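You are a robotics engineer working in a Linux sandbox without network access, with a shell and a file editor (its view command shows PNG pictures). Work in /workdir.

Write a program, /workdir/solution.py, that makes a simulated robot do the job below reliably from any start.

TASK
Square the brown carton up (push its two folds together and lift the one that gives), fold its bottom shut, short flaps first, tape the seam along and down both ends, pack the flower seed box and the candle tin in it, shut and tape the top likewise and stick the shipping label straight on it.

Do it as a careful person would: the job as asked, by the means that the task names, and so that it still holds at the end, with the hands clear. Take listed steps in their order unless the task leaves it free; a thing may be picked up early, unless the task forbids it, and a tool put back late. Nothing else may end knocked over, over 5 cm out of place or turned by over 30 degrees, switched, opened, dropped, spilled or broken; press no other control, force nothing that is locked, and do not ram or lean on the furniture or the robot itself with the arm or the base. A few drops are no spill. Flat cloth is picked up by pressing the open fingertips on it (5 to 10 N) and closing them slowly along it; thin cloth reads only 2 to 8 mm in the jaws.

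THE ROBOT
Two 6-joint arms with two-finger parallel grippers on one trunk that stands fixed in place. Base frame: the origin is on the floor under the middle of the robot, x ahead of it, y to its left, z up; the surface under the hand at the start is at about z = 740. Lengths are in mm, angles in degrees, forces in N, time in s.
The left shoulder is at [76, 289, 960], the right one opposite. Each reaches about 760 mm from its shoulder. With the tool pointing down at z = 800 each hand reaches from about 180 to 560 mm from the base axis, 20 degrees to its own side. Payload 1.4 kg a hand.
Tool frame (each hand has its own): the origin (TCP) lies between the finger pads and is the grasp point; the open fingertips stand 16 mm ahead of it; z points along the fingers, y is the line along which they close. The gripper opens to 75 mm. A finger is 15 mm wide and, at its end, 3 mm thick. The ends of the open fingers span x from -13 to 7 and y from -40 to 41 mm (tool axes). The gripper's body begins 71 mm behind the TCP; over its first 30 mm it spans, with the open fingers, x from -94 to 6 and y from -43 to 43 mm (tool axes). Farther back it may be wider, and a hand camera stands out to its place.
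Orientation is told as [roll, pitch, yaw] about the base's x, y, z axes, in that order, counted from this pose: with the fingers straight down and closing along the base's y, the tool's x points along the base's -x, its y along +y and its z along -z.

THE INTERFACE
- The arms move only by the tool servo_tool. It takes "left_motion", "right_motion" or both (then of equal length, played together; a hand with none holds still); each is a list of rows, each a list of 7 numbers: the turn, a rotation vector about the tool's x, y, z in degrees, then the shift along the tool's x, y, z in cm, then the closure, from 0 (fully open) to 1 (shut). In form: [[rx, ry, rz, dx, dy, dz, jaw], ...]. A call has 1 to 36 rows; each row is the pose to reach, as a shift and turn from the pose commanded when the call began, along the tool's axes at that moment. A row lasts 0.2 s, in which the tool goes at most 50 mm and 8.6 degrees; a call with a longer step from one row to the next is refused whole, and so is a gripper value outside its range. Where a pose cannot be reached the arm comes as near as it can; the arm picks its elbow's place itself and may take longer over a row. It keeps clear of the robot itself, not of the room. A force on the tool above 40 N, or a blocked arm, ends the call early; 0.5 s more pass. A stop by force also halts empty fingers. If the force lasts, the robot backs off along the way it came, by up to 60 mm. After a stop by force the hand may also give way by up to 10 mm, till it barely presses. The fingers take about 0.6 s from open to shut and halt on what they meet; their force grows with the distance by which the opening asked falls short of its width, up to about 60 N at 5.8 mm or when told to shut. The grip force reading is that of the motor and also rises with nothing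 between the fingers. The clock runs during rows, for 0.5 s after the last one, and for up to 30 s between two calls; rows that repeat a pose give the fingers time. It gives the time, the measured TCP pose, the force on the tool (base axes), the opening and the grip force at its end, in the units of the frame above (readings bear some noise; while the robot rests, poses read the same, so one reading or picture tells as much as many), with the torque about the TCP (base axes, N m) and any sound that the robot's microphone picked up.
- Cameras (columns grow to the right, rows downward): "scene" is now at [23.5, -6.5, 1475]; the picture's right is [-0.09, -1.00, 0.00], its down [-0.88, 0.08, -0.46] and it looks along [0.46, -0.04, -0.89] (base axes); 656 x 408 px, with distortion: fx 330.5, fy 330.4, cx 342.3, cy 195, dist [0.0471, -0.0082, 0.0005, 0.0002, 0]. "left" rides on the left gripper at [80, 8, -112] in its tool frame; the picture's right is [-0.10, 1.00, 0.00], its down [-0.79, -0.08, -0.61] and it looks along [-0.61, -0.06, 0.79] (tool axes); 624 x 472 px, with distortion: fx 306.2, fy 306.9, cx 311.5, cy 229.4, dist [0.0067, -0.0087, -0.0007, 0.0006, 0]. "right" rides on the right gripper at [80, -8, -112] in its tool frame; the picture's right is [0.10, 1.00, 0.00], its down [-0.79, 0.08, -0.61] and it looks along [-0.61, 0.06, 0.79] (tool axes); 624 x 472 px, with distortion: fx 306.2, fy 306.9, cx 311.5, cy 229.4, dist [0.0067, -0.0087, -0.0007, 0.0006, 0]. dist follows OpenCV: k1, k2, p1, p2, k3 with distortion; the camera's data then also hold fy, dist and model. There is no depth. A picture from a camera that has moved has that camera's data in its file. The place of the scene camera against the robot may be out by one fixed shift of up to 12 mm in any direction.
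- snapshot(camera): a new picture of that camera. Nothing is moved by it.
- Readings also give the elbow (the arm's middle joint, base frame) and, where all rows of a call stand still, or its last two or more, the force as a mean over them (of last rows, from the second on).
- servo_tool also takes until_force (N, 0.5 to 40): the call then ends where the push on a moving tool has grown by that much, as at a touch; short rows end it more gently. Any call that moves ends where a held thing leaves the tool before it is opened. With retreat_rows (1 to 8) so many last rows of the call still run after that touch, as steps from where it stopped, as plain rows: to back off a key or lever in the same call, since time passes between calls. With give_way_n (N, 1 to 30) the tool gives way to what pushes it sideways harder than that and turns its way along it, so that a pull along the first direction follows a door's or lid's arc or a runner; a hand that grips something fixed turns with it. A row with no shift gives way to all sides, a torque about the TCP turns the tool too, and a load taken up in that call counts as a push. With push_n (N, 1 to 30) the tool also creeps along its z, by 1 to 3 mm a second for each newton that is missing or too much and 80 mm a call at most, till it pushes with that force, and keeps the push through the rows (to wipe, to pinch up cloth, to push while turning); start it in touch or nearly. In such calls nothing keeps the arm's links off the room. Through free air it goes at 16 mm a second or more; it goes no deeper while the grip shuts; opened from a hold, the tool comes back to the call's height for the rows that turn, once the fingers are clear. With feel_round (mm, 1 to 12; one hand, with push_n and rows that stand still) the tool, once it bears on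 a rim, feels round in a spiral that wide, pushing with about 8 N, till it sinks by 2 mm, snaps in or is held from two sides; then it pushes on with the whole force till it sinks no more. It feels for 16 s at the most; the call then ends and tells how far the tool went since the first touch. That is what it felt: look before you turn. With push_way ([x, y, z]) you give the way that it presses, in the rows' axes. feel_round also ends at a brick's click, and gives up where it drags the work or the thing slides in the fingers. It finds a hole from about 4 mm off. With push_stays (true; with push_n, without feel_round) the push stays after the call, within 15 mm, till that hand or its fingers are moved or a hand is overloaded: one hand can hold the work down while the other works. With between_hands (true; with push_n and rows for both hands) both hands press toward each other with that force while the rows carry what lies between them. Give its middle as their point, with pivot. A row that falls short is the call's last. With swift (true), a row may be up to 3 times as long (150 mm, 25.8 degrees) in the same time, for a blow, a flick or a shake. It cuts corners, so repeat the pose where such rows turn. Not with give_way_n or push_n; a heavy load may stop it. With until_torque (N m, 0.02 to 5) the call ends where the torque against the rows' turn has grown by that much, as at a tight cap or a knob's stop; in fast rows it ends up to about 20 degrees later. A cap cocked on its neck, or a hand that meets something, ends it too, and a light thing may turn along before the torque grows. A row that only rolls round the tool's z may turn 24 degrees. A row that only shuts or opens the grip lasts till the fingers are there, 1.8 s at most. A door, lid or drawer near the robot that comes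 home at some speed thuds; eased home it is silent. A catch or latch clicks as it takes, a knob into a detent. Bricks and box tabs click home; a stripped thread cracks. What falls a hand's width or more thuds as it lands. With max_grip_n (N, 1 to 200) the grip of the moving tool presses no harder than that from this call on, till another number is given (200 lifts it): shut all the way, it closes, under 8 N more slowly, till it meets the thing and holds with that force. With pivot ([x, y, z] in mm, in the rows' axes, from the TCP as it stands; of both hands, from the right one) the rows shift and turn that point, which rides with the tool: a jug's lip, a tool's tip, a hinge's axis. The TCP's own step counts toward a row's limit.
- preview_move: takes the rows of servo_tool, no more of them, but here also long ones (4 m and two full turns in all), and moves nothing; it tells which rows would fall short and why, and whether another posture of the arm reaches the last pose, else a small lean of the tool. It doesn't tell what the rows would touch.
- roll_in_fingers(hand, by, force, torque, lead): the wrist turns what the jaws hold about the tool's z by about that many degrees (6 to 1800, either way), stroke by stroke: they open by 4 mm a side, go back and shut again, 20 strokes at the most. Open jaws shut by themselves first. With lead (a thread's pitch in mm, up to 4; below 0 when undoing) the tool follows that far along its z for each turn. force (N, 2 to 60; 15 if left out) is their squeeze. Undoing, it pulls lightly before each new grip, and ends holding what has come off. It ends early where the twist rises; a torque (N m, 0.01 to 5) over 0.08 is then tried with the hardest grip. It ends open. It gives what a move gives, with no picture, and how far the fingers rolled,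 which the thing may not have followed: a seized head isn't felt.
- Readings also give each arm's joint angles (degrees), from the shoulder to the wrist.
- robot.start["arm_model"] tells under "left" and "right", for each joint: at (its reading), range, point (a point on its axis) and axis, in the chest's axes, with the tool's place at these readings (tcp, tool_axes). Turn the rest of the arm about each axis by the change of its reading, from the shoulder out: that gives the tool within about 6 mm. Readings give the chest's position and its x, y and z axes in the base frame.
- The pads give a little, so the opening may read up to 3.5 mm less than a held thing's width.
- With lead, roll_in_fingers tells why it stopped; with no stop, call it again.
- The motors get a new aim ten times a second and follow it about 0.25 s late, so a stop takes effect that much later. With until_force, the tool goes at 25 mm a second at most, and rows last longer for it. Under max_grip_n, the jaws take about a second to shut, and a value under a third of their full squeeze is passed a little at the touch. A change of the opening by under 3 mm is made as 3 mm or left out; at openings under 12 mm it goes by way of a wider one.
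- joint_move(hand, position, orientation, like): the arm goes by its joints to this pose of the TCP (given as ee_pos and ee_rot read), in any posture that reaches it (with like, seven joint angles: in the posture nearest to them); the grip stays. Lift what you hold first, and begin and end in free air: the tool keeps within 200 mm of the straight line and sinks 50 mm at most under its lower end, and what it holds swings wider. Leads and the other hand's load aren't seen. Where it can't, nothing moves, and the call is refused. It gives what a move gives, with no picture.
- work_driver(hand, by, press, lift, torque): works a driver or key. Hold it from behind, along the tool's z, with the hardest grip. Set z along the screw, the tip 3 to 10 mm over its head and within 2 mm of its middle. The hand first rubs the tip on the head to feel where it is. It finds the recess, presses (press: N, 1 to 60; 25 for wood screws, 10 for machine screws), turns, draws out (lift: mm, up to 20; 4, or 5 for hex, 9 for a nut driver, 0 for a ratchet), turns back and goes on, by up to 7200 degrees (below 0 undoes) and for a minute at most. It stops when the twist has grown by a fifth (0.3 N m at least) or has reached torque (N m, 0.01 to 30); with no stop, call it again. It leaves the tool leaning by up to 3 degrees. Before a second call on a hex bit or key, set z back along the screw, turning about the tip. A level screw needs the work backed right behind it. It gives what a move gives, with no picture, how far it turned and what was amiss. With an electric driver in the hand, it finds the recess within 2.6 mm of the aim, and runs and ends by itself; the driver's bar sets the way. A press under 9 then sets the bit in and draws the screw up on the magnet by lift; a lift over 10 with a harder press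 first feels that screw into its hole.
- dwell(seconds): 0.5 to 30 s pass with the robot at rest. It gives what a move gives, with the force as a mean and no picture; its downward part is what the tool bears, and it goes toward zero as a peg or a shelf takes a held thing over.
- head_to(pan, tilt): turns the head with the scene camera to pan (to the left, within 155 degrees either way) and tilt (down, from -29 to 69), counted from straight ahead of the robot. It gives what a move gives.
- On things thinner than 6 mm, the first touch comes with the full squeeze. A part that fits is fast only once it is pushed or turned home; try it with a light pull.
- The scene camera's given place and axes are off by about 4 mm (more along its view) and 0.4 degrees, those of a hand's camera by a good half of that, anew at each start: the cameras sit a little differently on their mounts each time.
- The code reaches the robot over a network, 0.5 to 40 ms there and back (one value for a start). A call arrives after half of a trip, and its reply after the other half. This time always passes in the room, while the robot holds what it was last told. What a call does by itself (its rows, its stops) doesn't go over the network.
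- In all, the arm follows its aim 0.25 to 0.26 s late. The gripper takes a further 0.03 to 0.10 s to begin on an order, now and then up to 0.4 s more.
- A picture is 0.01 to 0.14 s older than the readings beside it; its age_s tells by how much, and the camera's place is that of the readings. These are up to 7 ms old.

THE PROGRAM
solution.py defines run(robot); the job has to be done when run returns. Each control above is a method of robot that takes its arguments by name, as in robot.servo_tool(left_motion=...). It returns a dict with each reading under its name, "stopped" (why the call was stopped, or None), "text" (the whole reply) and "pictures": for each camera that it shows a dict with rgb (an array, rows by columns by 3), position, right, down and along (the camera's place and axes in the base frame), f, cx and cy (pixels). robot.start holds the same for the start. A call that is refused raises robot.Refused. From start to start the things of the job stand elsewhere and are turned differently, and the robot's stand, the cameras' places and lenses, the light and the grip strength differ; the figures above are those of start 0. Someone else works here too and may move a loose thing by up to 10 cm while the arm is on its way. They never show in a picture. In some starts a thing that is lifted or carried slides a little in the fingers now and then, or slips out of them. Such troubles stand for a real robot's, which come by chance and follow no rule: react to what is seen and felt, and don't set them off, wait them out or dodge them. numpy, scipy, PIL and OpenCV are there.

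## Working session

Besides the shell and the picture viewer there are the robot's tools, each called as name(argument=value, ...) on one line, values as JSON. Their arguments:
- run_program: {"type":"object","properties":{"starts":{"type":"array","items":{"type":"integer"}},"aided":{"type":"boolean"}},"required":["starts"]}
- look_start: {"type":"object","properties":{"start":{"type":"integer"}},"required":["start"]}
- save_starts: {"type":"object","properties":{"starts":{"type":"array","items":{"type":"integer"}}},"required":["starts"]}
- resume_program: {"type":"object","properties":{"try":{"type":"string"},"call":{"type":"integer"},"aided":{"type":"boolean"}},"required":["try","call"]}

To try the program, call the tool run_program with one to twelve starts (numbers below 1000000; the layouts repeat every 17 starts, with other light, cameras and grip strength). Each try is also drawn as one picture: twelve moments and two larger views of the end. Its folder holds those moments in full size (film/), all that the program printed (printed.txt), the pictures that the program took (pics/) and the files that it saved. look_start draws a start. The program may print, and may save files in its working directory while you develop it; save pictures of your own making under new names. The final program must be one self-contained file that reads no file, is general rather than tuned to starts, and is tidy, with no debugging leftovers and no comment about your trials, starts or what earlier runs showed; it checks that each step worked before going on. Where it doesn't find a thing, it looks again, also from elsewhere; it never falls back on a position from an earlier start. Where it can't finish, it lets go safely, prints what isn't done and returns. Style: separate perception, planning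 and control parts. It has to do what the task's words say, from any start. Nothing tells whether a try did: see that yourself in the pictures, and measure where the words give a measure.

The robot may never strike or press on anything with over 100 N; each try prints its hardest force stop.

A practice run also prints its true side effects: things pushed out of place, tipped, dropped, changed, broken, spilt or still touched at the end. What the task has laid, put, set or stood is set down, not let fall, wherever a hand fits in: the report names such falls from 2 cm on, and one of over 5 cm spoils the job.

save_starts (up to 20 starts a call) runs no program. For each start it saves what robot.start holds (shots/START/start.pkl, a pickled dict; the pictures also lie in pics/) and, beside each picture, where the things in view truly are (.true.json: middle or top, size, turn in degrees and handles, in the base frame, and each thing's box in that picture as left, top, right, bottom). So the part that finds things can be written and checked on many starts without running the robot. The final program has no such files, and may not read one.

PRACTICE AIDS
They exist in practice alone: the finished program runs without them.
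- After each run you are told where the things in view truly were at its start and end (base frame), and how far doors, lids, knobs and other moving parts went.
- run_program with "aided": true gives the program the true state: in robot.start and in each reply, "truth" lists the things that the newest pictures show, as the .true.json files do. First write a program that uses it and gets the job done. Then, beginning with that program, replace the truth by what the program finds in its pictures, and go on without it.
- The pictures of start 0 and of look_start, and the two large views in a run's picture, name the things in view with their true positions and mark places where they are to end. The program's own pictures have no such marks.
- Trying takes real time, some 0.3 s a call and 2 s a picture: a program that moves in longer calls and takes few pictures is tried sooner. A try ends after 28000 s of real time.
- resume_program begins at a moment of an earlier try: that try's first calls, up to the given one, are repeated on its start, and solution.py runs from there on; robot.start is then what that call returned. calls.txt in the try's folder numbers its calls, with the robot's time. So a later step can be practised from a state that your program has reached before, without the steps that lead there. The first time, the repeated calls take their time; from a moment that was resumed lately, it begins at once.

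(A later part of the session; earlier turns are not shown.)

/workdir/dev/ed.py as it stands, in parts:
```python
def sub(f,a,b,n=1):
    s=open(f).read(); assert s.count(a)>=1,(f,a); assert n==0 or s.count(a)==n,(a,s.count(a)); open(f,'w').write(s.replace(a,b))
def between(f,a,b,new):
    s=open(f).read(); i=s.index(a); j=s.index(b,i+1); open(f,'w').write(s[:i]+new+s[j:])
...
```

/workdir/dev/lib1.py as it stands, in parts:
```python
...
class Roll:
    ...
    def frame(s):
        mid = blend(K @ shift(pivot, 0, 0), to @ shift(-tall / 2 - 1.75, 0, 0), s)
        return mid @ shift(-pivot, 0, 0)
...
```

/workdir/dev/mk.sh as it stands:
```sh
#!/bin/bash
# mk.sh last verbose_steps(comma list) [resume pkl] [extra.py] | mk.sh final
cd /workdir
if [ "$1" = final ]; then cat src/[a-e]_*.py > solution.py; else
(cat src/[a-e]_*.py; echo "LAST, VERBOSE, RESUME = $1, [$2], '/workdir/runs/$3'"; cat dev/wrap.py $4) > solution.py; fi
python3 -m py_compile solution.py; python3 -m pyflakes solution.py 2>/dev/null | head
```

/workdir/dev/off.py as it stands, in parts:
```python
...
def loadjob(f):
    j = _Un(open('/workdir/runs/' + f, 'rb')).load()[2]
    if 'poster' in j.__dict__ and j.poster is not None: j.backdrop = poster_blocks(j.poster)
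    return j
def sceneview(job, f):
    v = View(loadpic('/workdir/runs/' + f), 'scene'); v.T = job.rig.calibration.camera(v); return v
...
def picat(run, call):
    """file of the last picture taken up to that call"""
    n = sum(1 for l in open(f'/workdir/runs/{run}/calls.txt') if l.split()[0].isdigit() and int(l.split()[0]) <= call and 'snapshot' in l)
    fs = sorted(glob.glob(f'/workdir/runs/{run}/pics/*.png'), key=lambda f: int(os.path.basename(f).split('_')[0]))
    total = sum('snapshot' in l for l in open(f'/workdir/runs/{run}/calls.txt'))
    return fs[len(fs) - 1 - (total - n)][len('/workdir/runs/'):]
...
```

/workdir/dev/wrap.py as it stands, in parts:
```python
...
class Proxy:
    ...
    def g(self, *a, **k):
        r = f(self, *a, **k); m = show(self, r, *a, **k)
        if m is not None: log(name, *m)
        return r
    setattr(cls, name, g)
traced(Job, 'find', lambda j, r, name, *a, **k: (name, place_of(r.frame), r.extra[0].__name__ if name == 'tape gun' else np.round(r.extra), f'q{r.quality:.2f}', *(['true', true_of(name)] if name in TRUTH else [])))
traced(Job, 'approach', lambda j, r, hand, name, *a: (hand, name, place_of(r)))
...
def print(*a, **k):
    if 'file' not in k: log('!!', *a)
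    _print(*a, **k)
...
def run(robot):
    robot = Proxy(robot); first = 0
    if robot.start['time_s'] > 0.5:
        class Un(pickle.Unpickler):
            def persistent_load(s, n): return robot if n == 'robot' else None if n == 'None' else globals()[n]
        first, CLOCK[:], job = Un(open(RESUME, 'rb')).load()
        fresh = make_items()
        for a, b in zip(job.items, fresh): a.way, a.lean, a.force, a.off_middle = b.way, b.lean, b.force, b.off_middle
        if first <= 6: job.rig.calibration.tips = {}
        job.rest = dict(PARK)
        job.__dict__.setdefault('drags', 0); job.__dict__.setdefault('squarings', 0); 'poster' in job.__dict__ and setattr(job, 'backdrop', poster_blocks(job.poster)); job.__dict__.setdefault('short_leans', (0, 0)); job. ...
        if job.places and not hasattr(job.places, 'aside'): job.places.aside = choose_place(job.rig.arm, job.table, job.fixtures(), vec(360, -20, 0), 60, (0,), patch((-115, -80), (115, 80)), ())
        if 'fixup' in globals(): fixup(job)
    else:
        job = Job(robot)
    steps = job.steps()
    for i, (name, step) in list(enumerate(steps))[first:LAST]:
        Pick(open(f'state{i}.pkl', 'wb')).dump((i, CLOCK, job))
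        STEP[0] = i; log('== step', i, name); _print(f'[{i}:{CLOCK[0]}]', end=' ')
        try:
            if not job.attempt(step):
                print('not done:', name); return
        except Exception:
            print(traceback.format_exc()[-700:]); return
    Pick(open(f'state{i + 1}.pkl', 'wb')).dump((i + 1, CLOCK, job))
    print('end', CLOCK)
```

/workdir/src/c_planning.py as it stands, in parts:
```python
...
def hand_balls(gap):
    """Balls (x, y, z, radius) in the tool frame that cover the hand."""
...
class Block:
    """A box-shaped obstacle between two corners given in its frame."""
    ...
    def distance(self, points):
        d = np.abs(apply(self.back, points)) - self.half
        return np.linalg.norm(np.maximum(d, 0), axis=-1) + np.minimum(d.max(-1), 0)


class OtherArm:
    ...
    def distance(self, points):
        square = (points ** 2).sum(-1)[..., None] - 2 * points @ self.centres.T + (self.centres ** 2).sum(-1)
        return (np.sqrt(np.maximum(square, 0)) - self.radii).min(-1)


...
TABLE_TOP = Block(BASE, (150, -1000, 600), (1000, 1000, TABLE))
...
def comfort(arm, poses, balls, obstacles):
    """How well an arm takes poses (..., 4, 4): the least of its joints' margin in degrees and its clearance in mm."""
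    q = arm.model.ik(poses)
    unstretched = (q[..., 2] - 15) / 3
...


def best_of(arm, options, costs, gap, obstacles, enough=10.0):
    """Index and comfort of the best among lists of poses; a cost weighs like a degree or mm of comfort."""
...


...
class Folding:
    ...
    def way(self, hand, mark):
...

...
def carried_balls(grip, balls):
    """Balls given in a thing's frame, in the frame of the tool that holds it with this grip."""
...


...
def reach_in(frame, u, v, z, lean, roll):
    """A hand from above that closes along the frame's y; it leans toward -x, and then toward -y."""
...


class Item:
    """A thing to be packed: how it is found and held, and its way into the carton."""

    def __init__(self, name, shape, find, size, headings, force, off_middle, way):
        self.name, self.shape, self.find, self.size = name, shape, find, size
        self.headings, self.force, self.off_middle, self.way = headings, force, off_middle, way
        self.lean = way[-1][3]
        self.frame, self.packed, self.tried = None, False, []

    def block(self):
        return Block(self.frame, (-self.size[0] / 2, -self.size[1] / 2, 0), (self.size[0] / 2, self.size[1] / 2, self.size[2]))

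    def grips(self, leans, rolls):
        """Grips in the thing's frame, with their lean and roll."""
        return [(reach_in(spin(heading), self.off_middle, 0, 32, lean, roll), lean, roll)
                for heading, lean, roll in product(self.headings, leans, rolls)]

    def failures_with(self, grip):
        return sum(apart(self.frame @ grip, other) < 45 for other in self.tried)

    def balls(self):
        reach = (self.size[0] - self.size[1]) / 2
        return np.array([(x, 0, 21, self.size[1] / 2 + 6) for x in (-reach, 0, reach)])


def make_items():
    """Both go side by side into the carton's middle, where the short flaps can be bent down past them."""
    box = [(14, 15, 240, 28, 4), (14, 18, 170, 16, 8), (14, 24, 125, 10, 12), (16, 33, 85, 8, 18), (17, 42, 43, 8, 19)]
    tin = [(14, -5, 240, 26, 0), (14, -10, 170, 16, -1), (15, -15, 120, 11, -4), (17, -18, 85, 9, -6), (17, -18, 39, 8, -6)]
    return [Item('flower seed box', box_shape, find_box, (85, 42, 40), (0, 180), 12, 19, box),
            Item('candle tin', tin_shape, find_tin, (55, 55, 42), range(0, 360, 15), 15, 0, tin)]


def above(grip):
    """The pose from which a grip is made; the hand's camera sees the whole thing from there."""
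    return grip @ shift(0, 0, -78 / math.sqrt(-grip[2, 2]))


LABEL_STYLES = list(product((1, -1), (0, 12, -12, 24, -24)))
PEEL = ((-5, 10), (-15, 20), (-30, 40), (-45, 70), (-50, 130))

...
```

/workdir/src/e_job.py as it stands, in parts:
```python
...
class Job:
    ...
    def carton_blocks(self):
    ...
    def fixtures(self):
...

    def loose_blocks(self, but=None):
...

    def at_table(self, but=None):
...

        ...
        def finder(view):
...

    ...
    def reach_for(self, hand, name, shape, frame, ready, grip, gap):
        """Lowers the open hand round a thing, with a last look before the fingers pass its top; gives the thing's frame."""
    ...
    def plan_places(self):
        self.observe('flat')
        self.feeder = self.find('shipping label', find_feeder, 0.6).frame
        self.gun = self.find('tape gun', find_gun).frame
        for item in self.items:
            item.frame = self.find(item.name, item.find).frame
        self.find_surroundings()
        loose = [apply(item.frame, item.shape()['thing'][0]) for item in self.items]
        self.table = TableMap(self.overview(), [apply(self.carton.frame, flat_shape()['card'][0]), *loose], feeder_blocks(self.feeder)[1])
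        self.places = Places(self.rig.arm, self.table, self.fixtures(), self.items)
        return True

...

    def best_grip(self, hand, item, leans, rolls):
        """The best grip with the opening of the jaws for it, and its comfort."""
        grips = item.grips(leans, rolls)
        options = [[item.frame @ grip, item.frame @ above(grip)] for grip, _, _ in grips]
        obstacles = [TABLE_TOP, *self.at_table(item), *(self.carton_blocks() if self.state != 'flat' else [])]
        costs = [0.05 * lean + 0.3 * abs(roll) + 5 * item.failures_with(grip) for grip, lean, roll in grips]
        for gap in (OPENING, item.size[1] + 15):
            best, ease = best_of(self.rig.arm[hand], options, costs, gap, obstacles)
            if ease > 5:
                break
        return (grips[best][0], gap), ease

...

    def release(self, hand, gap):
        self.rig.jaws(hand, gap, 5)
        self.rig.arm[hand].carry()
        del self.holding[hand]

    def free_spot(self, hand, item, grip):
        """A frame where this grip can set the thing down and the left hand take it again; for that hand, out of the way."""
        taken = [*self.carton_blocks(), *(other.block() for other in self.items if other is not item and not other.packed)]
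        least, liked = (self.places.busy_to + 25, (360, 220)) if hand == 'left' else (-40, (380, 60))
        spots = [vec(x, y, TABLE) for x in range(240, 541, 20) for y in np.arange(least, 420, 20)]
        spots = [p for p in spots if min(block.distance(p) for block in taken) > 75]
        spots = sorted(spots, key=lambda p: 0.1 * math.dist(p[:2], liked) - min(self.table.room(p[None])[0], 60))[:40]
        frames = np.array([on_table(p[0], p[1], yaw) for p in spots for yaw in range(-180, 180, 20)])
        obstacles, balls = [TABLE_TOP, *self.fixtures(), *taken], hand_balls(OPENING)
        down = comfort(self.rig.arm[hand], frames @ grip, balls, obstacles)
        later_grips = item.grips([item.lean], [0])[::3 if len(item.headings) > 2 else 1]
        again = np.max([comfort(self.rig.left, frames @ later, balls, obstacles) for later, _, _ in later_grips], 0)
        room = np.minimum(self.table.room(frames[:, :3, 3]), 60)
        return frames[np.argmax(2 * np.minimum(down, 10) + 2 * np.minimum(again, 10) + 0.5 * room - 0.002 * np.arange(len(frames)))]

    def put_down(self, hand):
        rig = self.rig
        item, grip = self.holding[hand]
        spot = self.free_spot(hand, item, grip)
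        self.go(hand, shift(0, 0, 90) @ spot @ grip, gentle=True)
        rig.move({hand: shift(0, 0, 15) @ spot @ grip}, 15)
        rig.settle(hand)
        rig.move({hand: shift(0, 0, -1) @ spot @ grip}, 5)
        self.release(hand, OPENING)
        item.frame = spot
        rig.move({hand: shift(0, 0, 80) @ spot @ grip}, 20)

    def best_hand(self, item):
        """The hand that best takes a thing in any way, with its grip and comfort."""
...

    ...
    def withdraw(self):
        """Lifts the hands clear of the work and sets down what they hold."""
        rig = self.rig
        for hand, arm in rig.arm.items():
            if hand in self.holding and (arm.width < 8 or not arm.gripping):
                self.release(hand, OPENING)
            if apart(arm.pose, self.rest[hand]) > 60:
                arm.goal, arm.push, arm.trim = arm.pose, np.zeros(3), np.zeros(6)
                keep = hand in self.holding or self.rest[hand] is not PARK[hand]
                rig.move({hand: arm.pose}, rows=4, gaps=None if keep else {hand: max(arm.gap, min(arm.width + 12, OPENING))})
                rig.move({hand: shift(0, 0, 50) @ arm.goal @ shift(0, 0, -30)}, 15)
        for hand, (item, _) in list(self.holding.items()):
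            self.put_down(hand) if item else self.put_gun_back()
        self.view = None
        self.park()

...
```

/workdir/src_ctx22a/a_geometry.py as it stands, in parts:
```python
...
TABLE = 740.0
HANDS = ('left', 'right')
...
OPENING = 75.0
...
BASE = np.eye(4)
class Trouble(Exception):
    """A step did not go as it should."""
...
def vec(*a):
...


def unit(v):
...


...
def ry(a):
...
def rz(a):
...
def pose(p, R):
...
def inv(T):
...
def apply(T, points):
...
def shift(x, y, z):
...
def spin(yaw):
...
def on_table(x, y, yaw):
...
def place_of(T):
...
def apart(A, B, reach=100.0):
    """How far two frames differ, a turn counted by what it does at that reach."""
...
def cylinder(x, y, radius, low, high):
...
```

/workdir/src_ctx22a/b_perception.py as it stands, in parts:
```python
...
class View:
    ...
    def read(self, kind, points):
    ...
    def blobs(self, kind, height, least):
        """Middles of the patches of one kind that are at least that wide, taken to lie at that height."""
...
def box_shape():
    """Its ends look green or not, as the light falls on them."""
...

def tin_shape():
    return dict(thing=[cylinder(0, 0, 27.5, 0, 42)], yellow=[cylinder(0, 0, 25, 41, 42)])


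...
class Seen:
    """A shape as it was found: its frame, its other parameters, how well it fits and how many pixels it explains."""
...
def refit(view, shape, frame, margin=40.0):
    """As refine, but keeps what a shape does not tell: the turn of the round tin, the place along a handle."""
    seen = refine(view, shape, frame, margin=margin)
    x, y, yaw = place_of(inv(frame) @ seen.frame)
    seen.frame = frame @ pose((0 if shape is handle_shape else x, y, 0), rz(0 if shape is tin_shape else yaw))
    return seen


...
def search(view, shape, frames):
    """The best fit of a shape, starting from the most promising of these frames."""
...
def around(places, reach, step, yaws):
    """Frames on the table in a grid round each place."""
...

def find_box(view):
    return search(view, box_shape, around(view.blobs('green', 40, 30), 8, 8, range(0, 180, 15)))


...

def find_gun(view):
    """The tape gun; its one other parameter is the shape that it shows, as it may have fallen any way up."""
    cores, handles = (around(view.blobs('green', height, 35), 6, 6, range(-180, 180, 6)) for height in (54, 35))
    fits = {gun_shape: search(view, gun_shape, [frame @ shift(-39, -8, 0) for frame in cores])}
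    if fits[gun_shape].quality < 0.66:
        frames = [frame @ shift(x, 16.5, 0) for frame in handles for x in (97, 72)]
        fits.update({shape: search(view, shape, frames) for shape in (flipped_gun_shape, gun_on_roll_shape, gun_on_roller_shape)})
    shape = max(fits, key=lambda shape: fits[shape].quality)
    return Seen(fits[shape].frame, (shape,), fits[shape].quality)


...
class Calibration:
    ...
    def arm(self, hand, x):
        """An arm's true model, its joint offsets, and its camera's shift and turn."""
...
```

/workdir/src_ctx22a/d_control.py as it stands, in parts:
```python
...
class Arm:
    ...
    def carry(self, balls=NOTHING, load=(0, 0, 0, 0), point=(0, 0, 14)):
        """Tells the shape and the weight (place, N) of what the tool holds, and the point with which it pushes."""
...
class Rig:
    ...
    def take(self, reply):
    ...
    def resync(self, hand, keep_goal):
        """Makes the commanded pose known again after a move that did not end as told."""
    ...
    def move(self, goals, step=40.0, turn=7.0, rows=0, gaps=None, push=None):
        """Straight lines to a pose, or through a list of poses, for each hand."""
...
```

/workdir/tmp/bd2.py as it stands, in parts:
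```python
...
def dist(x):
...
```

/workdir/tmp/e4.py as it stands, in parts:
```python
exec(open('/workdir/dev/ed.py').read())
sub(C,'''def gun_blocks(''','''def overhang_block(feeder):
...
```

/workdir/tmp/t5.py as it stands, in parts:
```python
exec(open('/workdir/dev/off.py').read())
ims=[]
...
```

View /workdir/tmp/a.png

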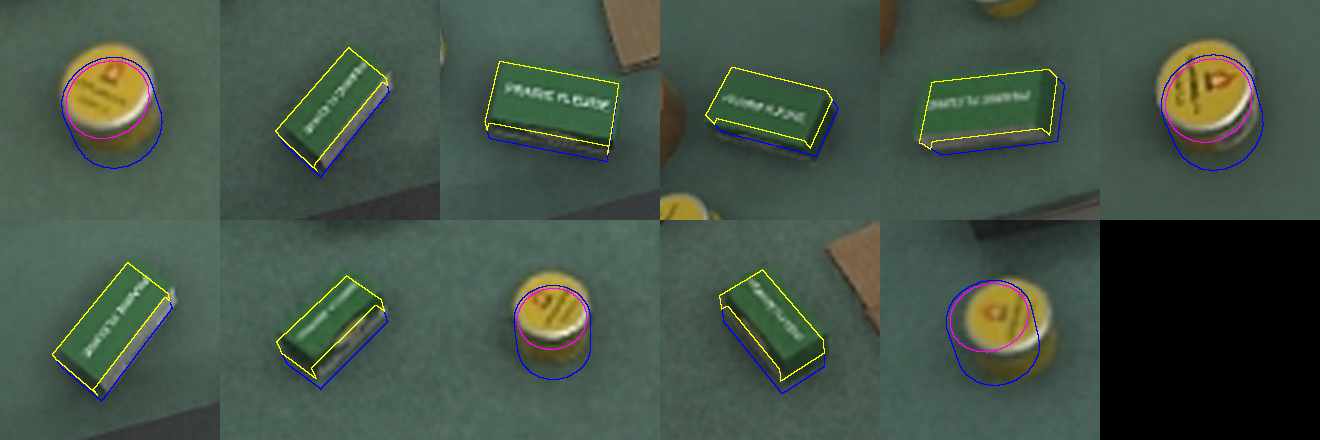

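```bash
cd /workdir && cat > tmp/e1.py <<'EOF'
exec(open('/workdir/dev/ed.py').read())
sub(B,'''def tin_shape():
    return dict(thing=[cylinder(0, 0, 27.5, 0, 42)], yellow=[cylinder(0, 0, 25, 41, 42)])
''','''def rolled_box_shape():
    return dict(thing=box_shape()['thing'])


def tin_shape():
    return dict(thing=[cylinder(0, 0, 27.5, 0, 42)], yellow=[cylinder(0, 0, 25, 41, 42)])


def upturned_tin_shape():
    return dict(zip(('thing', 'grey'), tin_shape().values()))


def lying_tin_shape():
    """The tin on its side, its lid toward +x."""
    laid = TIN_WAYS_UP[lying_tin_shape]
    return dict(thing=[apply(laid, cylinder(0, 0, 27.5, 0, 42))], yellow=[apply(laid, cylinder(0, 0, 25, 8, 34))])


TIN_WAYS_UP = {tin_shape: BASE, upturned_tin_shape: pose((0, 0, 42), ry(180)), lying_tin_shape: pose((-21, 0, 27.5), ry(90))}
''')
sub(B,'rz(0 if shape is tin_shape else yaw))','rz(0 if shape in (tin_shape, upturned_tin_shape) else yaw))')
between(B,'def find_box(view):','def find_gun(view):','''def find_box(view, fallen):
    """The box; its one other parameter is the shape that it shows."""
    seen, shape = search(view, box_shape, around(view.blobs('green', 40, 30), 8, 8, range(0, 180, 15))), box_shape
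    if fallen and seen.quality < 0.6:
        rolled = search(view, rolled_box_shape, around([p for p in view.blobs('green', 20, 10) if p[1] > -200], 40, 8, range(0, 180, 15)))
        if rolled.quality > 0.65:
            seen, shape = rolled, rolled_box_shape
    return Seen(seen.frame, (shape,), seen.quality)


def tin_pattern(view, tin):
    """High where lid and wall of a tin in this pose are yellow, and its bottom and the band under its lid are not."""
    out, score = np.array([rz(turn) @ X for turn in range(0, 360, 15)]), 0.0
    for radius, z, normal, weight in ((19, 42, Z, 1), (19, 0, -Z, -1), (27, 8, out, 1), (27, 19, out, 1), (27, 35, out, -3)):
        points = apply(tin, radius * out + z * Z)
        shown = np.clip(normal @ tin[:3, :3].T @ unit(view.T[:3, 3] - tin[:3, 3]), 0, 1)
        score += weight * np.mean(shown * view.read('yellow', points))
    return score


def find_tin(view, fallen):
    """The tin; its one other parameter is the shape that it shows."""
    fits = [(search(view, tin_shape, around(view.blobs('yellow', 36, 22), 8, 8, [0])), tin_shape, 0)]
    if fallen:
        places = view.blobs('yellow', 25, 10)
        lying = search(view, lying_tin_shape, around(places, 16, 8, range(0, 180, 15)))
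        upturned = search(view, upturned_tin_shape, around(places, 32, 8, [0]))
        fits += [(lying, lying_tin_shape, 0), (lying, lying_tin_shape, 180), (upturned, upturned_tin_shape, 0)]
    found = [Seen(seen.frame @ spin(turn), (shape,), seen.quality) for seen, shape, turn in fits if seen.quality > 0]
    return max(found, key=lambda seen: seen.quality + 0.3 * tin_pattern(view, seen.frame @ TIN_WAYS_UP[seen.extra[0]]), default=fits[0][0])


''')
between(C,'class Item:','def make_items():','''class Item:
    """A thing to be packed: how it is found and held, and its way into the carton."""

    def __init__(self, name, finder, size, headings, force, off_middle, way):
        self.name, self.finder, self.size = name, finder, size
        self.headings, self.force, self.off_middle, self.way = headings, force, off_middle, way
        self.lean = way[-1][3]
        self.frame = self.shape = None
        self.packed, self.fallen, self.moves, self.tried = False, False, 0, []

    @property
    def lying(self):
        return self.shape is lying_tin_shape

    def find(self, view):
        return self.finder(view, self.fallen)

    def block(self):
        return Block(self.frame, (-self.size[0] / 2, -self.size[1] / 2, 0), (self.size[0] / 2, self.size[1] / 2, self.size[2]))

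    def grips(self, leans, rolls):
        """Grips in the thing's frame, each with its cost; a lying tin is best taken aslant from its lid's side."""
        if self.lying:
            grips = [reach_in(spin(heading), -lean / 6, 0, 30, lean, 0) for heading in (0, 180) for lean in (-45, -20, 0, 20, 42, 50)]
            return [(grip, 0 if grip[0, 2] < -0.6 else 7 if grip[0, 2] > 0.6 else 12) for grip in grips]
        return [(reach_in(spin(heading), self.off_middle, 0, 32, lean, roll), 0.05 * lean + 0.3 * abs(roll))
                for heading, lean, roll in product(self.headings, leans, rolls)]

    def stand_up(self, grip):
        """The grip as it will be when the thing is set down: a lying tin that is held aslant is stood on an end."""
        if self.lying and abs(grip[0, 2]) > 0.6:
            self.shape = tin_shape if grip[0, 2] < 0 else upturned_tin_shape
            return TIN_WAYS_UP[self.shape] @ inv(TIN_WAYS_UP[lying_tin_shape]) @ grip
        return grip

    def failures_with(self, grip):
        return sum(apart(self.frame @ grip, other) < 45 for other in self.tried)

    def balls(self):
        reach = (self.size[0] - self.size[1]) / 2
        return np.array([(x, 0, 21, self.size[1] / 2 + 6) for x in (-reach, 0, reach)])


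''')
sub(C,"Item('flower seed box', box_shape, find_box,","Item('flower seed box', find_box,")
sub(C,"Item('candle tin', tin_shape, find_tin,","Item('candle tin', find_tin,")
between(E,'    def best_grip(self, hand, item, leans, rolls):','    def release(self, hand, gap):','''    def find_item(self, item):
        seen = self.find(item.name, item.find)
        item.frame, item.shape = seen.frame, seen.extra[0]

    def packing_block(self):
        """The carton as it will stand while it is packed, with some leeway."""
        return Block(self.places.top_across, (-127, -92, 0), (127, 92, self.STATES['upright'][3]))

    def best_grip(self, hand, item, leans, rolls):
        """The best grip with the opening of the jaws for it, and its comfort."""
        grips = item.grips(leans, rolls)
        options = [[item.frame @ grip, item.frame @ above(grip)] for grip, _ in grips]
        obstacles = [TABLE_TOP, *self.at_table(item), *(self.carton_blocks() if self.state != 'flat' else [])]
        costs = [cost + 5 * item.failures_with(grip) for grip, cost in grips]
        for gap in (OPENING, item.size[1] + 15):
            best, ease = best_of(self.rig.arm[hand], options, costs, gap, obstacles)
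            if ease > 5:
                break
        return (grips[best][0], gap), ease

    def packing_grip(self, item, least):
        """The left hand's grip for packing, if it has that comfort; each time the thing has had to be moved, less will do."""
        grip, ease = self.best_grip('left', item, [item.lean], [0])
        return grip if ease > least - 2 * item.moves and not item.lying else None

    def pick(self, hand, item, grip, gap):
        rig = self.rig
        item.tried.append(item.frame @ grip)
        item.frame = self.reach_for(hand, item.name, item.shape, item.frame, above(grip), grip, gap)
        if not -7.5 < rig.grip(hand, item.force) - item.size[1] < 4.5 + 15 * abs(grip[2, 1]):
            raise Trouble(f'the {item.name} is not between the fingers')
        self.holding[hand], item.tried = (item, item.stand_up(grip)), []
        rig.arm[hand].carry(carried_balls(grip, item.balls()))
        rig.move({hand: shift(0, 0, 100) @ item.frame @ grip}, 15)

''')
between(E,'    def free_spot(self, hand, item, grip):','    def put_down(self, hand):','''    def free_spot(self, hand, item, grip):
        """A frame where this grip can set the thing down and the left hand take it again; for that hand, out of the way."""
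        taken = [*self.carton_blocks(), *self.loose_blocks(item)]
        least, liked, later = (self.places.busy_to + 25, (360, 220), [self.packing_block()]) if hand == 'left' else (-40, (380, 60), [])
        spots = [vec(x, y, TABLE) for x in range(240, 541, 20) for y in np.arange(least, 420, 20)]
        spots = [p for p in spots if min(block.distance(p) for block in taken) > 75]
        spots = sorted(spots, key=lambda p: 0.1 * math.dist(p[:2], liked) - min(self.table.room(p[None])[0], 60))[:40]
        frames = np.array([on_table(p[0], p[1], yaw) for p in spots for yaw in range(-180, 180, 20)])
        obstacles, balls = [TABLE_TOP, *self.fixtures(), *taken], hand_balls(OPENING)
        down = comfort(self.rig.arm[hand], frames @ grip, balls, obstacles)
        next_grips = [grip for grip, cost in item.grips([item.lean], [0]) if cost < 5]
        next_grips = next_grips[::3 if len(next_grips) > 6 else 1]
        again = np.max([comfort(self.rig.left, frames @ grip, balls, obstacles + later) for grip in next_grips], 0)
        room = np.minimum(self.table.room(frames[:, :3, 3]), 60)
        return frames[np.argmax(2 * np.minimum(down, 10) + 2 * np.minimum(again, 10) + 0.5 * room - 0.002 * np.arange(len(frames)))]

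''')
sub(E,'''        item.frame = spot
''','''        item.frame, item.moves = spot, item.moves + (hand == 'left')
''')
sub(E,'''        item.frame = self.find(item.name, item.find).frame
        if item.frame[1, 3] > self.places.busy_to and self.best_grip('left', item, [item.lean], [0])[1] > 5:
            return True
''','''        self.find_item(item)
        if item.frame[1, 3] > self.places.busy_to and self.packing_grip(item, 6):
            item.moves = 0
            return True
''')
sub(E,'''        item.frame = self.find(item.name, item.find).frame
        grip, ease = self.best_grip('left', item, [item.lean], [0])
        if ease < 2:
''','''        self.find_item(item)
        grip = self.packing_grip(item, 2)
        if grip is None:
''')
sub(E,'item.frame = self.find(item.name, item.find).frame','self.find_item(item)',2)
sub(E,'''            if hand in self.holding and (arm.width < 8 or not arm.gripping):
                self.release(hand, OPENING)
''','''            if hand in self.holding and (arm.width < 8 or not arm.gripping):
                for item in self.items:
                    item.fallen |= item is self.holding[hand][0]
                self.release(hand, OPENING)
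''')
sub(W,'''        for a, b in zip(job.items, fresh): a.way''','''        for a, b in zip(job.items, fresh): a.__dict__.pop('find', 0); [a.__dict__.setdefault(k, v) for k, v in b.__dict__.items()]
        for a, b in zip(job.items, fresh): a.way''')
s=open('/workdir/dev/off.py').read()
s=s.replace("    return j\n","    for a, b in zip(j.items, make_items()): a.__dict__.pop('find', 0); [a.__dict__.setdefault(k, v) for k, v in b.__dict__.items()]\n    return j\n",1)
open('/workdir/dev/off.py','w').write(s)
EOF
cat dev/ed.py; python3 tmp/e1.py; grep -n "item.find\|find_item" src/e_job.py; cat > tmp/t4.py <<'EOF'
exec(open('/workdir/dev/off.py').read())
job=loadjob('151_start214/state4.pkl')
def show(v):
    s=find_tin(v,True); return s.extra[0].__name__,place_of(s.frame).round(),round(s.quality,2),[round(tin_pattern(v,s.frame@spin(t)@TIN_WAYS_UP[sh]),2) for sh,t in ((tin_shape,0),(upturned_tin_shape,0),(lying_tin_shape,0),(lying_tin_shape,180))]
for f in ('104','175','141'):
    v=sceneview(job,f'150_start214/pics/{f}_scene.png'); print(f,*show(v))
tin=job.items[1]; s=find_tin(v,True); tin.shape=s.extra[0]
for xy in ((436,142),(380,60),(300,130)):
  for yaw in range(-180,180,45):
    tin.shape=lying_tin_shape; tin.frame=on_table(*xy,yaw)
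    hand,(grip,gap),ease=job.best_hand(tin); g=tin.stand_up(grip); spot=job.free_spot(hand,tin,g)
    print(xy,yaw,hand,grip[:3,2].round(2),round(ease,1),tin.shape.__name__,place_of(spot),g[2,3].round(),[comfort(job.rig.arm[hand],shift(0,0,z)@spot@g,hand_balls(75),[TABLE_TOP,*job.at_table(tin)]).round(1) for z in (0,90)])
for d in sorted(glob.glob('/workdir/runs/13[46]_start*/state6.pkl'))[::2]:
    run=d.split('/')[-2]; job=loadjob(run+'/state6.pkl')
    c=int(re.search(r'\[6:(\d+)\]',open(f'runs/{run}/printed.txt').read())[1]); f=picat(run,c)
    v=sceneview(job,f); r=search(v, rolled_box_shape, around([p for p in v.blobs('green', 20, 10) if p[1] > -200], 40, 8, range(0, 180, 15)))
    print(run,*show(v),round(r.quality,2),round(apart(r.frame,job.items[0].frame,0)))
EOF
python3 tmp/t4.py | sed 's/np.float64//g; s/array//g'
```

```text
def sub(f,a,b,n=1):
    s=open(f).read(); assert s.count(a)>=1,(f,a); assert n==0 or s.count(a)==n,(a,s.count(a)); open(f,'w').write(s.replace(a,b))
def between(f,a,b,new):
    s=open(f).read(); i=s.index(a); j=s.index(b,i+1); open(f,'w').write(s[:i]+new+s[j:])
A,B,C,D,E=['/workdir/src/'+x for x in ('a_geometry.py','b_perception.py','c_planning.py','d_control.py','e_job.py')]
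W='/workdir/dev/wrap.py'
428:            self.find_item(item)
437:    def find_item(self, item):
438:        seen = self.find(item.name, item.find)
516:            self.find_item(item)
522:        self.find_item(item)
535:        seen = item.find(self.overview())
542:        self.find_item(item)
104 tin_shape [415. 144.  11.] 0.83 [(0.95), (-0.63), (1.19), (-0.6)]
175 upturned_tin_shape [398. 155.  12.] 0.94 [(-0.64), (1.23), (0.46), (0.08)]
141 lying_tin_shape [436. 142. 172.] 0.65 [(-0.21), (0.38), (0.84), (0.5)]
(436, 142) -180 left [-0.7  0.  -0.7] 13.8 tin_shape [440. 390.  80.] 28.0 [(-3.4), (20.2)]
(436, 142) -135 left [-0.7  0.  -0.7] 12.0 tin_shape [440. 310.  60.] 28.0 [(8.6), (34.0)]
(436, 142) -90 left [ 0.8  0.  -0.6] -2.4 upturned_tin_shape [440. 310. -80.] 29.0 [(4.5), (18.7)]
(436, 142) -45 left [ 0.7  0.  -0.7] 0.3 upturned_tin_shape [ 440.  390. -100.] 28.0 [(-3.4), (20.2)]
(436, 142) 0 left [ 0.7  0.  -0.7] 13.8 upturned_tin_shape [ 440.  390. -100.] 28.0 [(-3.4), (20.2)]
(436, 142) 45 left [ 0.7 -0.  -0.7] 12.0 upturned_tin_shape [ 440.  310. -120.] 28.0 [(8.6), (34.0)]
(436, 142) 90 left [-0.8  0.  -0.6] -2.4 tin_shape [440. 310. 100.] 29.0 [(4.5), (18.7)]
(436, 142) 135 left [-0.7  0.  -0.7] 0.3 tin_shape [440. 390.  80.] 28.0 [(-3.4), (20.2)]
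(380, 60) -180 left [-0.3  0.  -0.9] 12.9 lying_tin_shape [ 460.  270. -140.] 30.0 [(12.9), (29.1)]
(380, 60) -135 left [-0.7  0.  -0.7] 12.0 tin_shape [440. 310.  60.] 28.0 [(8.6), (34.0)]
(380, 60) -90 left [ 0.7 -0.  -0.7] 6.7 upturned_tin_shape [ 440.  310. -120.] 28.0 [(8.6), (34.0)]
(380, 60) -45 left [ 0.7  0.  -0.7] 13.8 upturned_tin_shape [ 440.  390. -100.] 28.0 [(-3.4), (20.2)]
(380, 60) 0 left [ 0.3  0.  -0.9] 12.9 lying_tin_shape [ 460.  270. -120.] 30.0 [(-1.3), (-1.3)]
(380, 60) 45 left [ 0.7 -0.  -0.7] 12.0 upturned_tin_shape [ 440.  310. -120.] 28.0 [(8.6), (34.0)]
(380, 60) 90 left [-0.7  0.  -0.7] 6.7 tin_shape [440. 310.  60.] 28.0 [(8.6), (34.0)]
(380, 60) 135 left [-0.7  0.  -0.7] 13.8 tin_shape [440. 390.  80.] 28.0 [(-3.4), (20.2)]
(300, 130) -180 left [ 0.3 -0.  -0.9] 13.5 lying_tin_shape [ 440.  310. -100.] 30.0 [(-1.3), (24.5)]
(300, 130) -135 left [ 0.  0. -1.] 14.0 lying_tin_shape [ 460.  270. -100.] 30.0 [(11.8), (26.3)]
(300, 130) -90 left [ 0.7  0.  -0.7] 13.8 upturned_tin_shape [ 440.  390. -100.] 28.0 [(-3.4), (20.2)]
(300, 130) -45 left [-0.3  0.  -0.9] 13.5 lying_tin_shape [ 440.  310. -120.] 30.0 [(11.0), (11.0)]
(300, 130) 0 left [-0.3  0.  -0.9] 13.5 lying_tin_shape [ 440.  310. -120.] 30.0 [(11.0), (11.0)]
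(300, 130) 45 left [ 0.  0. -1.] 14.0 lying_tin_shape [ 460.  270. -100.] 30.0 [(11.8), (26.3)]
(300, 130) 90 left [-0.7  0.  -0.7] 13.8 tin_shape [440. 390.  80.] 28.0 [(-3.4), (20.2)]
(300, 130) 135 left [ 0.3 -0.  -0.9] 13.5 lying_tin_shape [ 440.  310. -100.] 30.0 [(-1.3), (24.5)]
134_start175 tin_shape [538. 173.   4.] 0.84 [(1.4), (-0.86), (0.95), (-0.29)] 0.76 0
134_start177 tin_shape [362. 163.   8.] 0.8 [(1.17), (-0.82), (0.77), (-0.24)] 0.85 1
134_start179 tin_shape [437. 142.  13.] 0.79 [(1.07), (-0.72), (1.16), (-0.54)] 0.81 1
134_start181 tin_shape [324. 341.   4.] 0.73 [(1.07), (-0.71), (0.55), (-0.38)] 0.82 1
134_start183 tin_shape [277. 199.   4.] 0.83 [(1.29), (-0.93), (0.39), (-0.19)] 0.81 1
136_start175 tin_shape [540. 173.   3.] 0.83 [(1.41), (-0.88), (0.96), (-0.3)] 0.7 3
136_start185 tin_shape [375. 213.   9.] 0.7 [(0.97), (-0.64), (0.98), (-0.53)] 0.78 0
136_start187 tin_shape [404. 309.   9.] 0.85 [(1.26), (-0.75), (0.98), (-0.42)] 0.85 0
```

```bash
cd /workdir && cat > tmp/t4.py <<'EOF'
exec(open('/workdir/dev/off.py').read())
def scores(view):
    places = view.blobs('yellow', 25, 10)
    up=search(view, tin_shape, around(view.blobs('yellow', 36, 22), 8, 8, [0]))
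    lying = search(view, lying_tin_shape, around(places, 16, 8, range(0, 180, 15)))
    upturned = search(view, upturned_tin_shape, around(places, 32, 8, [0]))
    return [f'{s.quality:.2f}{0.3*tin_pattern(view,s.frame@spin(t)@TIN_WAYS_UP[sh]):+.2f}' for s,sh,t in [(up,tin_shape,0),(lying, lying_tin_shape, 0), (lying, lying_tin_shape, 180), (upturned, upturned_tin_shape, 0)]]
job=loadjob('151_start214/state4.pkl'); print(scores(sceneview(job,'150_start214/pics/141_scene.png')))
out=[]
for d in sorted(glob.glob('/workdir/runs/1[23]?_start*/state6.pkl')):
    run=d.split('/')[-2]; job=loadjob(run+'/state6.pkl')
    for k in (3,6):
        m=re.search(r'\[%d:(\d+)\]'%k,open(f'runs/{run}/printed.txt').read())
        if not m: continue
        f=picat(run,int(m[1]))
        if 'scene' not in f: continue
        try: s=scores(sceneview(job,f))
        except Exception as e: print(run,'none'); continue
        t=[eval(x) for x in s]; out.append((round(t[0]-max(t[1:]),2),run,s))
for o in sorted(out)[:8]: print(*o)
print(len(out), np.median([o[0] for o in out]))
EOF
python3 tmp/t4.py | sed 's/np.float64//g; s/array//g'
```

```text
['0.61-0.08', '0.65+0.25', '0.65+0.15', '0.50+0.30']
-0.05 129_start168 ['0.77+0.24', '0.69+0.37', '0.69-0.20', '0.63-0.14']
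-0.03 129_start168 ['0.79+0.25', '0.71+0.36', '0.71-0.19', '0.65-0.15']
-0.02 127_start167 ['0.80+0.27', '0.76+0.33', '0.76-0.17', '0.67-0.15']
-0.01 120_start167 ['0.81+0.27', '0.77+0.32', '0.77-0.17', '0.67-0.14']
0.0 120_start167 ['0.79+0.27', '0.73-0.16', '0.73+0.33', '0.65-0.16']
0.0 136_start185 ['0.77+0.27', '0.68+0.36', '0.68-0.20', '0.62-0.18']
0.01 136_start185 ['0.70+0.29', '0.60+0.38', '0.60-0.18', '0.57-0.20']
0.05 127_start167 ['0.81+0.26', '0.75-0.15', '0.75+0.27', '0.67-0.14']
68 0.24
```

```bash
cd /workdir && cat > tmp/e1.py <<'EOF'
exec(open('/workdir/dev/ed.py').read())
between(B,'def find_tin(view, fallen):','def find_gun(view):','''def find_tin(view, fallen):
    """The tin; its one other parameter is the shape that it shows."""
    def likeness(seen):
        shape = seen.extra[0]
        return seen.quality + 0.3 * tin_pattern(view, seen.frame @ TIN_WAYS_UP[shape]) + 0.18 * (shape is tin_shape)

    upright = search(view, tin_shape, around(view.blobs('yellow', 36, 22), 8, 8, [0]))
    fits = [(upright, tin_shape, 0)]
    if fallen:
        places = view.blobs('yellow', 25, 10)
        lying = search(view, lying_tin_shape, around(places, 16, 8, range(0, 180, 15)))
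        upturned = search(view, upturned_tin_shape, around(places, 32, 8, [0]))
        fits += [(lying, lying_tin_shape, 0), (lying, lying_tin_shape, 180), (upturned, upturned_tin_shape, 0)]
    found = [Seen(seen.frame @ spin(turn), (shape,), seen.quality) for seen, shape, turn in fits if seen.quality > 0.3]
    return max(found, key=likeness, default=upright)


''')
EOF
python3 tmp/e1.py; cat > dev/x_fallen.py <<'EOF'
def fixup(job):
    job.rig.take(job.rig.robot.start); job.view = None
    for h in HANDS: job.rig.resync(h, False); job.rig.arm[h].gap = job.rig.arm[h].width
    job.items[1].fallen = True
EOF
dev/mk.sh 5 "4" 151_start214/state4.pkl dev/x_fallen.py
```

```text
(no output)
```

resume_program(try="150_start214", call=122, aided=true)

```text
start 214: the program ran to its end; ended at 161 s after 3 calls; force stops 0; side effects: wo candle was dropped, not set down; candle tin was let fall 10 cm into its place; picture: runs/152_start214/film.png
truly, at the start (base frame, mm): brown carton middle [335.0, -187.0, 742.0], turned -99.0 degrees; flower seed box middle [255.0, 47.0, 760.0], turned 131.0 degrees; brown carton inside top [291.0, -179.0, 818.0], turned -99.0 degrees; candle tin middle [417.0, 144.0, 761.0], turned 163.0 degrees; shipping label middle [525.0, 116.0, 815.0], turned -76.0 degrees; brown carton left bottom flap middle [257.0, -138.0, 748.0], turned to 0.0 degrees (shut 90.0, open 0.0); brown carton left wall middle [341.0, -152.0, 748.0], turned to 2.0 degrees (shut 90.0, open 0.0); brown carton front bottom flap middle [248.0, -172.0, 742.0], turned to 0.0 degrees (shut 90.0, open 0.0); brown carton left top flap middle [425.0, -165.0, 748.0], turned to 0.0 degrees (shut 90.0, open 0.0); brown carton front top flap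 middle [423.0, -201.0, 742.0], turned to 0.0 degrees (shut 90.0, open 0.0); label feeder middle [550.0, 122.0, 777.0], turned -76.0 degrees; brown carton back bottom flap middle [224.0, -320.0, 751.0], turned to 0.0 degrees (shut 90.0, open 0.0); brown carton back wall middle [312.0, -334.0, 751.0], turned to 178.0 degrees (shut 90.0, open 0.0); spare tape roll middle [335.0, 355.0, 764.0], turned -90.0 degrees; brown carton back top flap middle [399.0, -349.0, 751.0], turned to 0.0 degrees (shut 90.0, open 0.0); spare printer roll middle [555.0, 325.0, 780.0], turned -90.0 degrees
truly, at the end (base frame, mm): brown carton middle [335.0, -187.0, 742.0], turned -99.0 degrees; flower seed box middle [344.0, 229.0, 760.0], turned -179.0 degrees; brown carton inside top [291.0, -179.0, 818.0], turned -99.0 degrees; candle tin middle [438.0, 143.0, 767.0], turned 93.0 degrees; shipping label middle [525.0, 116.0, 815.0], turned -76.0 degrees; spare tape roll middle [335.0, 355.0, 764.0], turned -90.0 degrees; brown carton right bottom flap middle [222.0, -356.0, 744.0], turned to -0.0 degrees (shut 90.0, open 0.0); brown carton right wall middle [306.0, -369.0, 744.0], turned to 2.0 degrees (shut 90.0, open 0.0); brown carton back bottom flap middle [224.0, -320.0, 751.0], turned to 0.0 degrees (shut 90.0, open 0.0); brown carton back wall middle [312.0, -334.0, 751.0], turned to 178.0 degrees (shut 90.0, open 0.0); brown carton right top flap middle [390.0, -383.0, 744.0], turned to -0.0 degrees (shut 90.0, open 0.0); green tape gun middle [450.0, -557.0, 769.0], turned 13.0 degrees; brown carton back top flap middle [399.0, -349.0, 751.0], turned to 0.0 degrees (shut 90.0, open 0.0); spare tape roll middle [415.0, -755.0, 764.0], turned -90.0 degrees; spare printer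 roll middle [555.0, 325.0, 780.0], turned -90.0 degrees; brown carton front bottom flap middle [248.0, -172.0, 742.0], turned to 0.0 degrees (shut 90.0, open 0.0)
truly, parts that move: brown carton left bottom flap turns from 90 (shut) to 0 (open) degrees: 0 at the start, 0 to 0 on the way, 0 at the end; brown carton left wall turns from 90 (shut) to 0 (open) degrees: 2 at the start, 2 to 2 on the way, 2 at the end; brown carton front bottom flap turns from 90 (shut) to 0 (open) degrees: 0 at the start, 0 to 0 on the way, 0 at the end; brown carton left top flap turns from 90 (shut) to 0 (open) degrees: 0 at the start, 0 to 0 on the way, 0 at the end; brown carton front top flap turns from 90 (shut) to 0 (open) degrees: 0 at the start, 0 to 0 on the way, 0 at the end; brown carton back bottom flap turns from 90 (shut) to 0 (open) degrees: 0 at the start, 0 to 0 on the way, 0 at the end; brown carton back wall turns from 90 (shut) to 0 (open) degrees: 178 at the start, 178 to 178 on the way, 178 at the end; brown carton back top flap turns from 90 (shut) to 0 (open) degrees: 0 at the start, 0 to 0 on the way, 0 at the end
    return _wrapfunc(a, 'round', decimals=decimals, out=out)
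    return _wrapit(obj, method, *args, **kwds)
    result = getattr(arr, method)(*args, **kwds)
TypeError: loop of ufunc does not support argument 0 of type function which has no callable rint method
```

```bash
cd /workdir && python3 - <<'EOF'
exec(open('/workdir/dev/ed.py').read())
sub(W,"r.extra[0].__name__ if name == 'tape gun' else","r.extra[0].__name__ if len(r.extra) and callable(r.extra[0]) else")
EOF
dev/mk.sh 5 "4" 151_start214/state4.pkl dev/x_fallen.py
```

```text
(no output)
```

resume_program(try="150_start214", call=122, aided=true)

```text
start 214: the program ran to its end; ended at 205 s after 50 calls; force stops 0; side effects: none; picture: runs/153_start214/film.png
truly, at the start (base frame, mm): brown carton middle [335.0, -187.0, 742.0], turned -99.0 degrees; flower seed box middle [255.0, 47.0, 760.0], turned 131.0 degrees; brown carton inside top [291.0, -179.0, 818.0], turned -99.0 degrees; candle tin middle [417.0, 144.0, 761.0], turned 163.0 degrees; shipping label middle [525.0, 116.0, 815.0], turned -76.0 degrees; brown carton left bottom flap middle [257.0, -138.0, 748.0], turned to 0.0 degrees (shut 90.0, open 0.0); brown carton left wall middle [341.0, -152.0, 748.0], turned to 2.0 degrees (shut 90.0, open 0.0); brown carton front bottom flap middle [248.0, -172.0, 742.0], turned to 0.0 degrees (shut 90.0, open 0.0); brown carton left top flap middle [425.0, -165.0, 748.0], turned to 0.0 degrees (shut 90.0, open 0.0); brown carton front top flap middle [423.0, -201.0, 742.0], turned to 0.0 degrees (shut 90.0, open 0.0); label feeder middle [550.0, 122.0, 777.0], turned -76.0 degrees; brown carton back bottom flap middle [224.0, -320.0, 751.0], turned to 0.0 degrees (shut 90.0, open 0.0); brown carton back wall middle [312.0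, -334.0, 751.0], turned to 178.0 degrees (shut 90.0, open 0.0); spare tape roll middle [335.0, 355.0, 764.0], turned -90.0 degrees; brown carton back top flap middle [399.0, -349.0, 751.0], turned to 0.0 degrees (shut 90.0, open 0.0); spare printer roll middle [555.0, 325.0, 780.0], turned -90.0 degrees
truly, at the end (base frame, mm): flower seed box middle [344.0, 229.0, 760.0], turned -179.0 degrees; brown carton inside top [291.0, -179.0, 818.0], turned -99.0 degrees; candle tin middle [449.0, 402.0, 761.0], turned 76.0 degrees; shipping label middle [525.0, 116.0, 815.0], turned -76.0 degrees; spare tape roll middle [329.0, 357.0, 764.0], turned -91.0 degrees; brown carton right bottom flap middle [222.0, -356.0, 744.0], turned to -0.0 degrees (shut 90.0, open 0.0); brown carton right wall middle [306.0, -369.0, 744.0], turned to 2.0 degrees (shut 90.0, open 0.0); brown carton back bottom flap middle [224.0, -320.0, 751.0], turned to 0.0 degrees (shut 90.0, open 0.0); brown carton back wall middle [312.0, -334.0, 751.0], turned to 178.0 degrees (shut 90.0, open 0.0); brown carton right top flap middle [390.0, -383.0, 744.0], turned to -0.0 degrees (shut 90.0, open 0.0); green tape gun middle [450.0, -557.0, 769.0], turned 13.0 degrees; brown carton back top flap middle [399.0, -349.0, 751.0], turned to 0.0 degrees (shut 90.0, open 0.0); spare tape roll middle [415.0, -755.0, 764.0], turned -90.0 degrees; spare printer roll middle [555.0, 325.0, 780.0], turned -90.0 degrees; brown carton front bottom flap middle [248.0, -172.0, 742.0], turned to 0.0 degrees (shut 90.0, open 0.0); label feeder middle [550.0, 122.0, 777.0], turned -76.0 degrees
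truly, parts that move: brown carton left bottom flap turns from 90 (shut) to 0 (open) degrees: 0 at the start, 0 to 0 on the way, 0 at the end; brown carton left wall turns from 90 (shut) to 0 (open) degrees: 2 at the start, 2 to 2 on the way, 2 at the end; brown carton front bottom flap turns from 90 (shut) to 0 (open) degrees: 0 at the start, 0 to 0 on the way, 0 at the end; brown carton left top flap turns from 90 (shut) to 0 (open) degrees: 0 at the start, 0 to 0 on the way, 0 at the end; brown carton front top flap turns from 90 (shut) to 0 (open) degrees: 0 at the start, 0 to 0 on the way, 0 at the end; brown carton back bottom flap turns from 90 (shut) to 0 (open) degrees: 0 at the start, 0 to 0 on the way, 0 at the end; brown carton back wall turns from 90 (shut) to 0 (open) degrees: 178 at the start, 178 to 178 on the way, 178 at the end; brown carton back top flap turns from 90 (shut) to 0 (open) degrees: 0 at the start, 0 to 0 on the way, 0 at the end
[4:92] end [140, 205.1]
```

```bash
cd /workdir && cut -c1-150 runs/153_start214/log.txt | head -70
```

```text
91 160s RESYNC left
92 161s RESYNC right
92 161s == step 4 set the candle tin aside
93 161s    pic w=2 c[335, -187, 742] y-99 t0
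93 161s find candle tin [435.6 142.2 175.6] lying_tin_shape q0.66 true [438. 143.  93.]
93 161s best_grip left candle tin 13.8
93 161s best_grip right candle tin 12.1
95 164s play L 377,146,830 lag 0,0,-3 F 0,0,2 |
95 164s held_up 0,0,-3
97 165s play L 377,146,828 lag 0,0,-1 F -1,-1,0 |
101 168s play L 379,158,829 lag -2,2,-3 F 0,-1,-1 |
101 168s held_up -2,2,-3
103 168s play L 377,160,828 lag 1,0,-1 F 0,0,0 |
105 169s approach left candle tin [433.3 143.9 166.9]
107 170s play L 408,148,795 lag -2,2,-2 F 0,0,-1 |
109 171s play L 408,151,794 lag -2,-1,0 F 1,0,0 |
113 174s play L 426,147,771 lag 0,-1,0 F 0,0,0 |
115 175s play L 437,144,761 lag -2,-1,-1 F -1,0,1 |
117 178s grip left 54.1 13.9 -3,0,-2
119 180s play L 433,146,856 lag 3,-3,4 F 2,0,-2 |
123 192s play L 437,398,844 lag 4,-1,4 F 2,-1,-2 |
123 192s held_up 4,-1,4
125 194s play L 437,398,769 lag 4,-1,4 F -1,0,0 |
127 194s play L 443,396,772 lag -2,1,2 F 0,1,0 |
129 195s play L 440,398,772 lag 1,0,1 F -1,1,0 |
131 196s play L 439,399,773 lag 2,-1,1 F -1,0,-1 |
133 197s play L 444,398,760 lag -2,0,-2 F -1,0,1 |
137 200s play L 442,399,845 lag -1,-2,-7 F 0,0,-1 |
139 205s play L 215,303,988 lag 1,-3,-2 F 1,0,0 |
139 205s held_up 1,-3,-2
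140 205s    pic w=2
140 205s find candle tin [445.5 401.9   6.3] tin_shape q0.82 true [449. 402.  76.]
140 205s best_grip left candle tin 13.5
140 205s !! end [140, 205.1]
```

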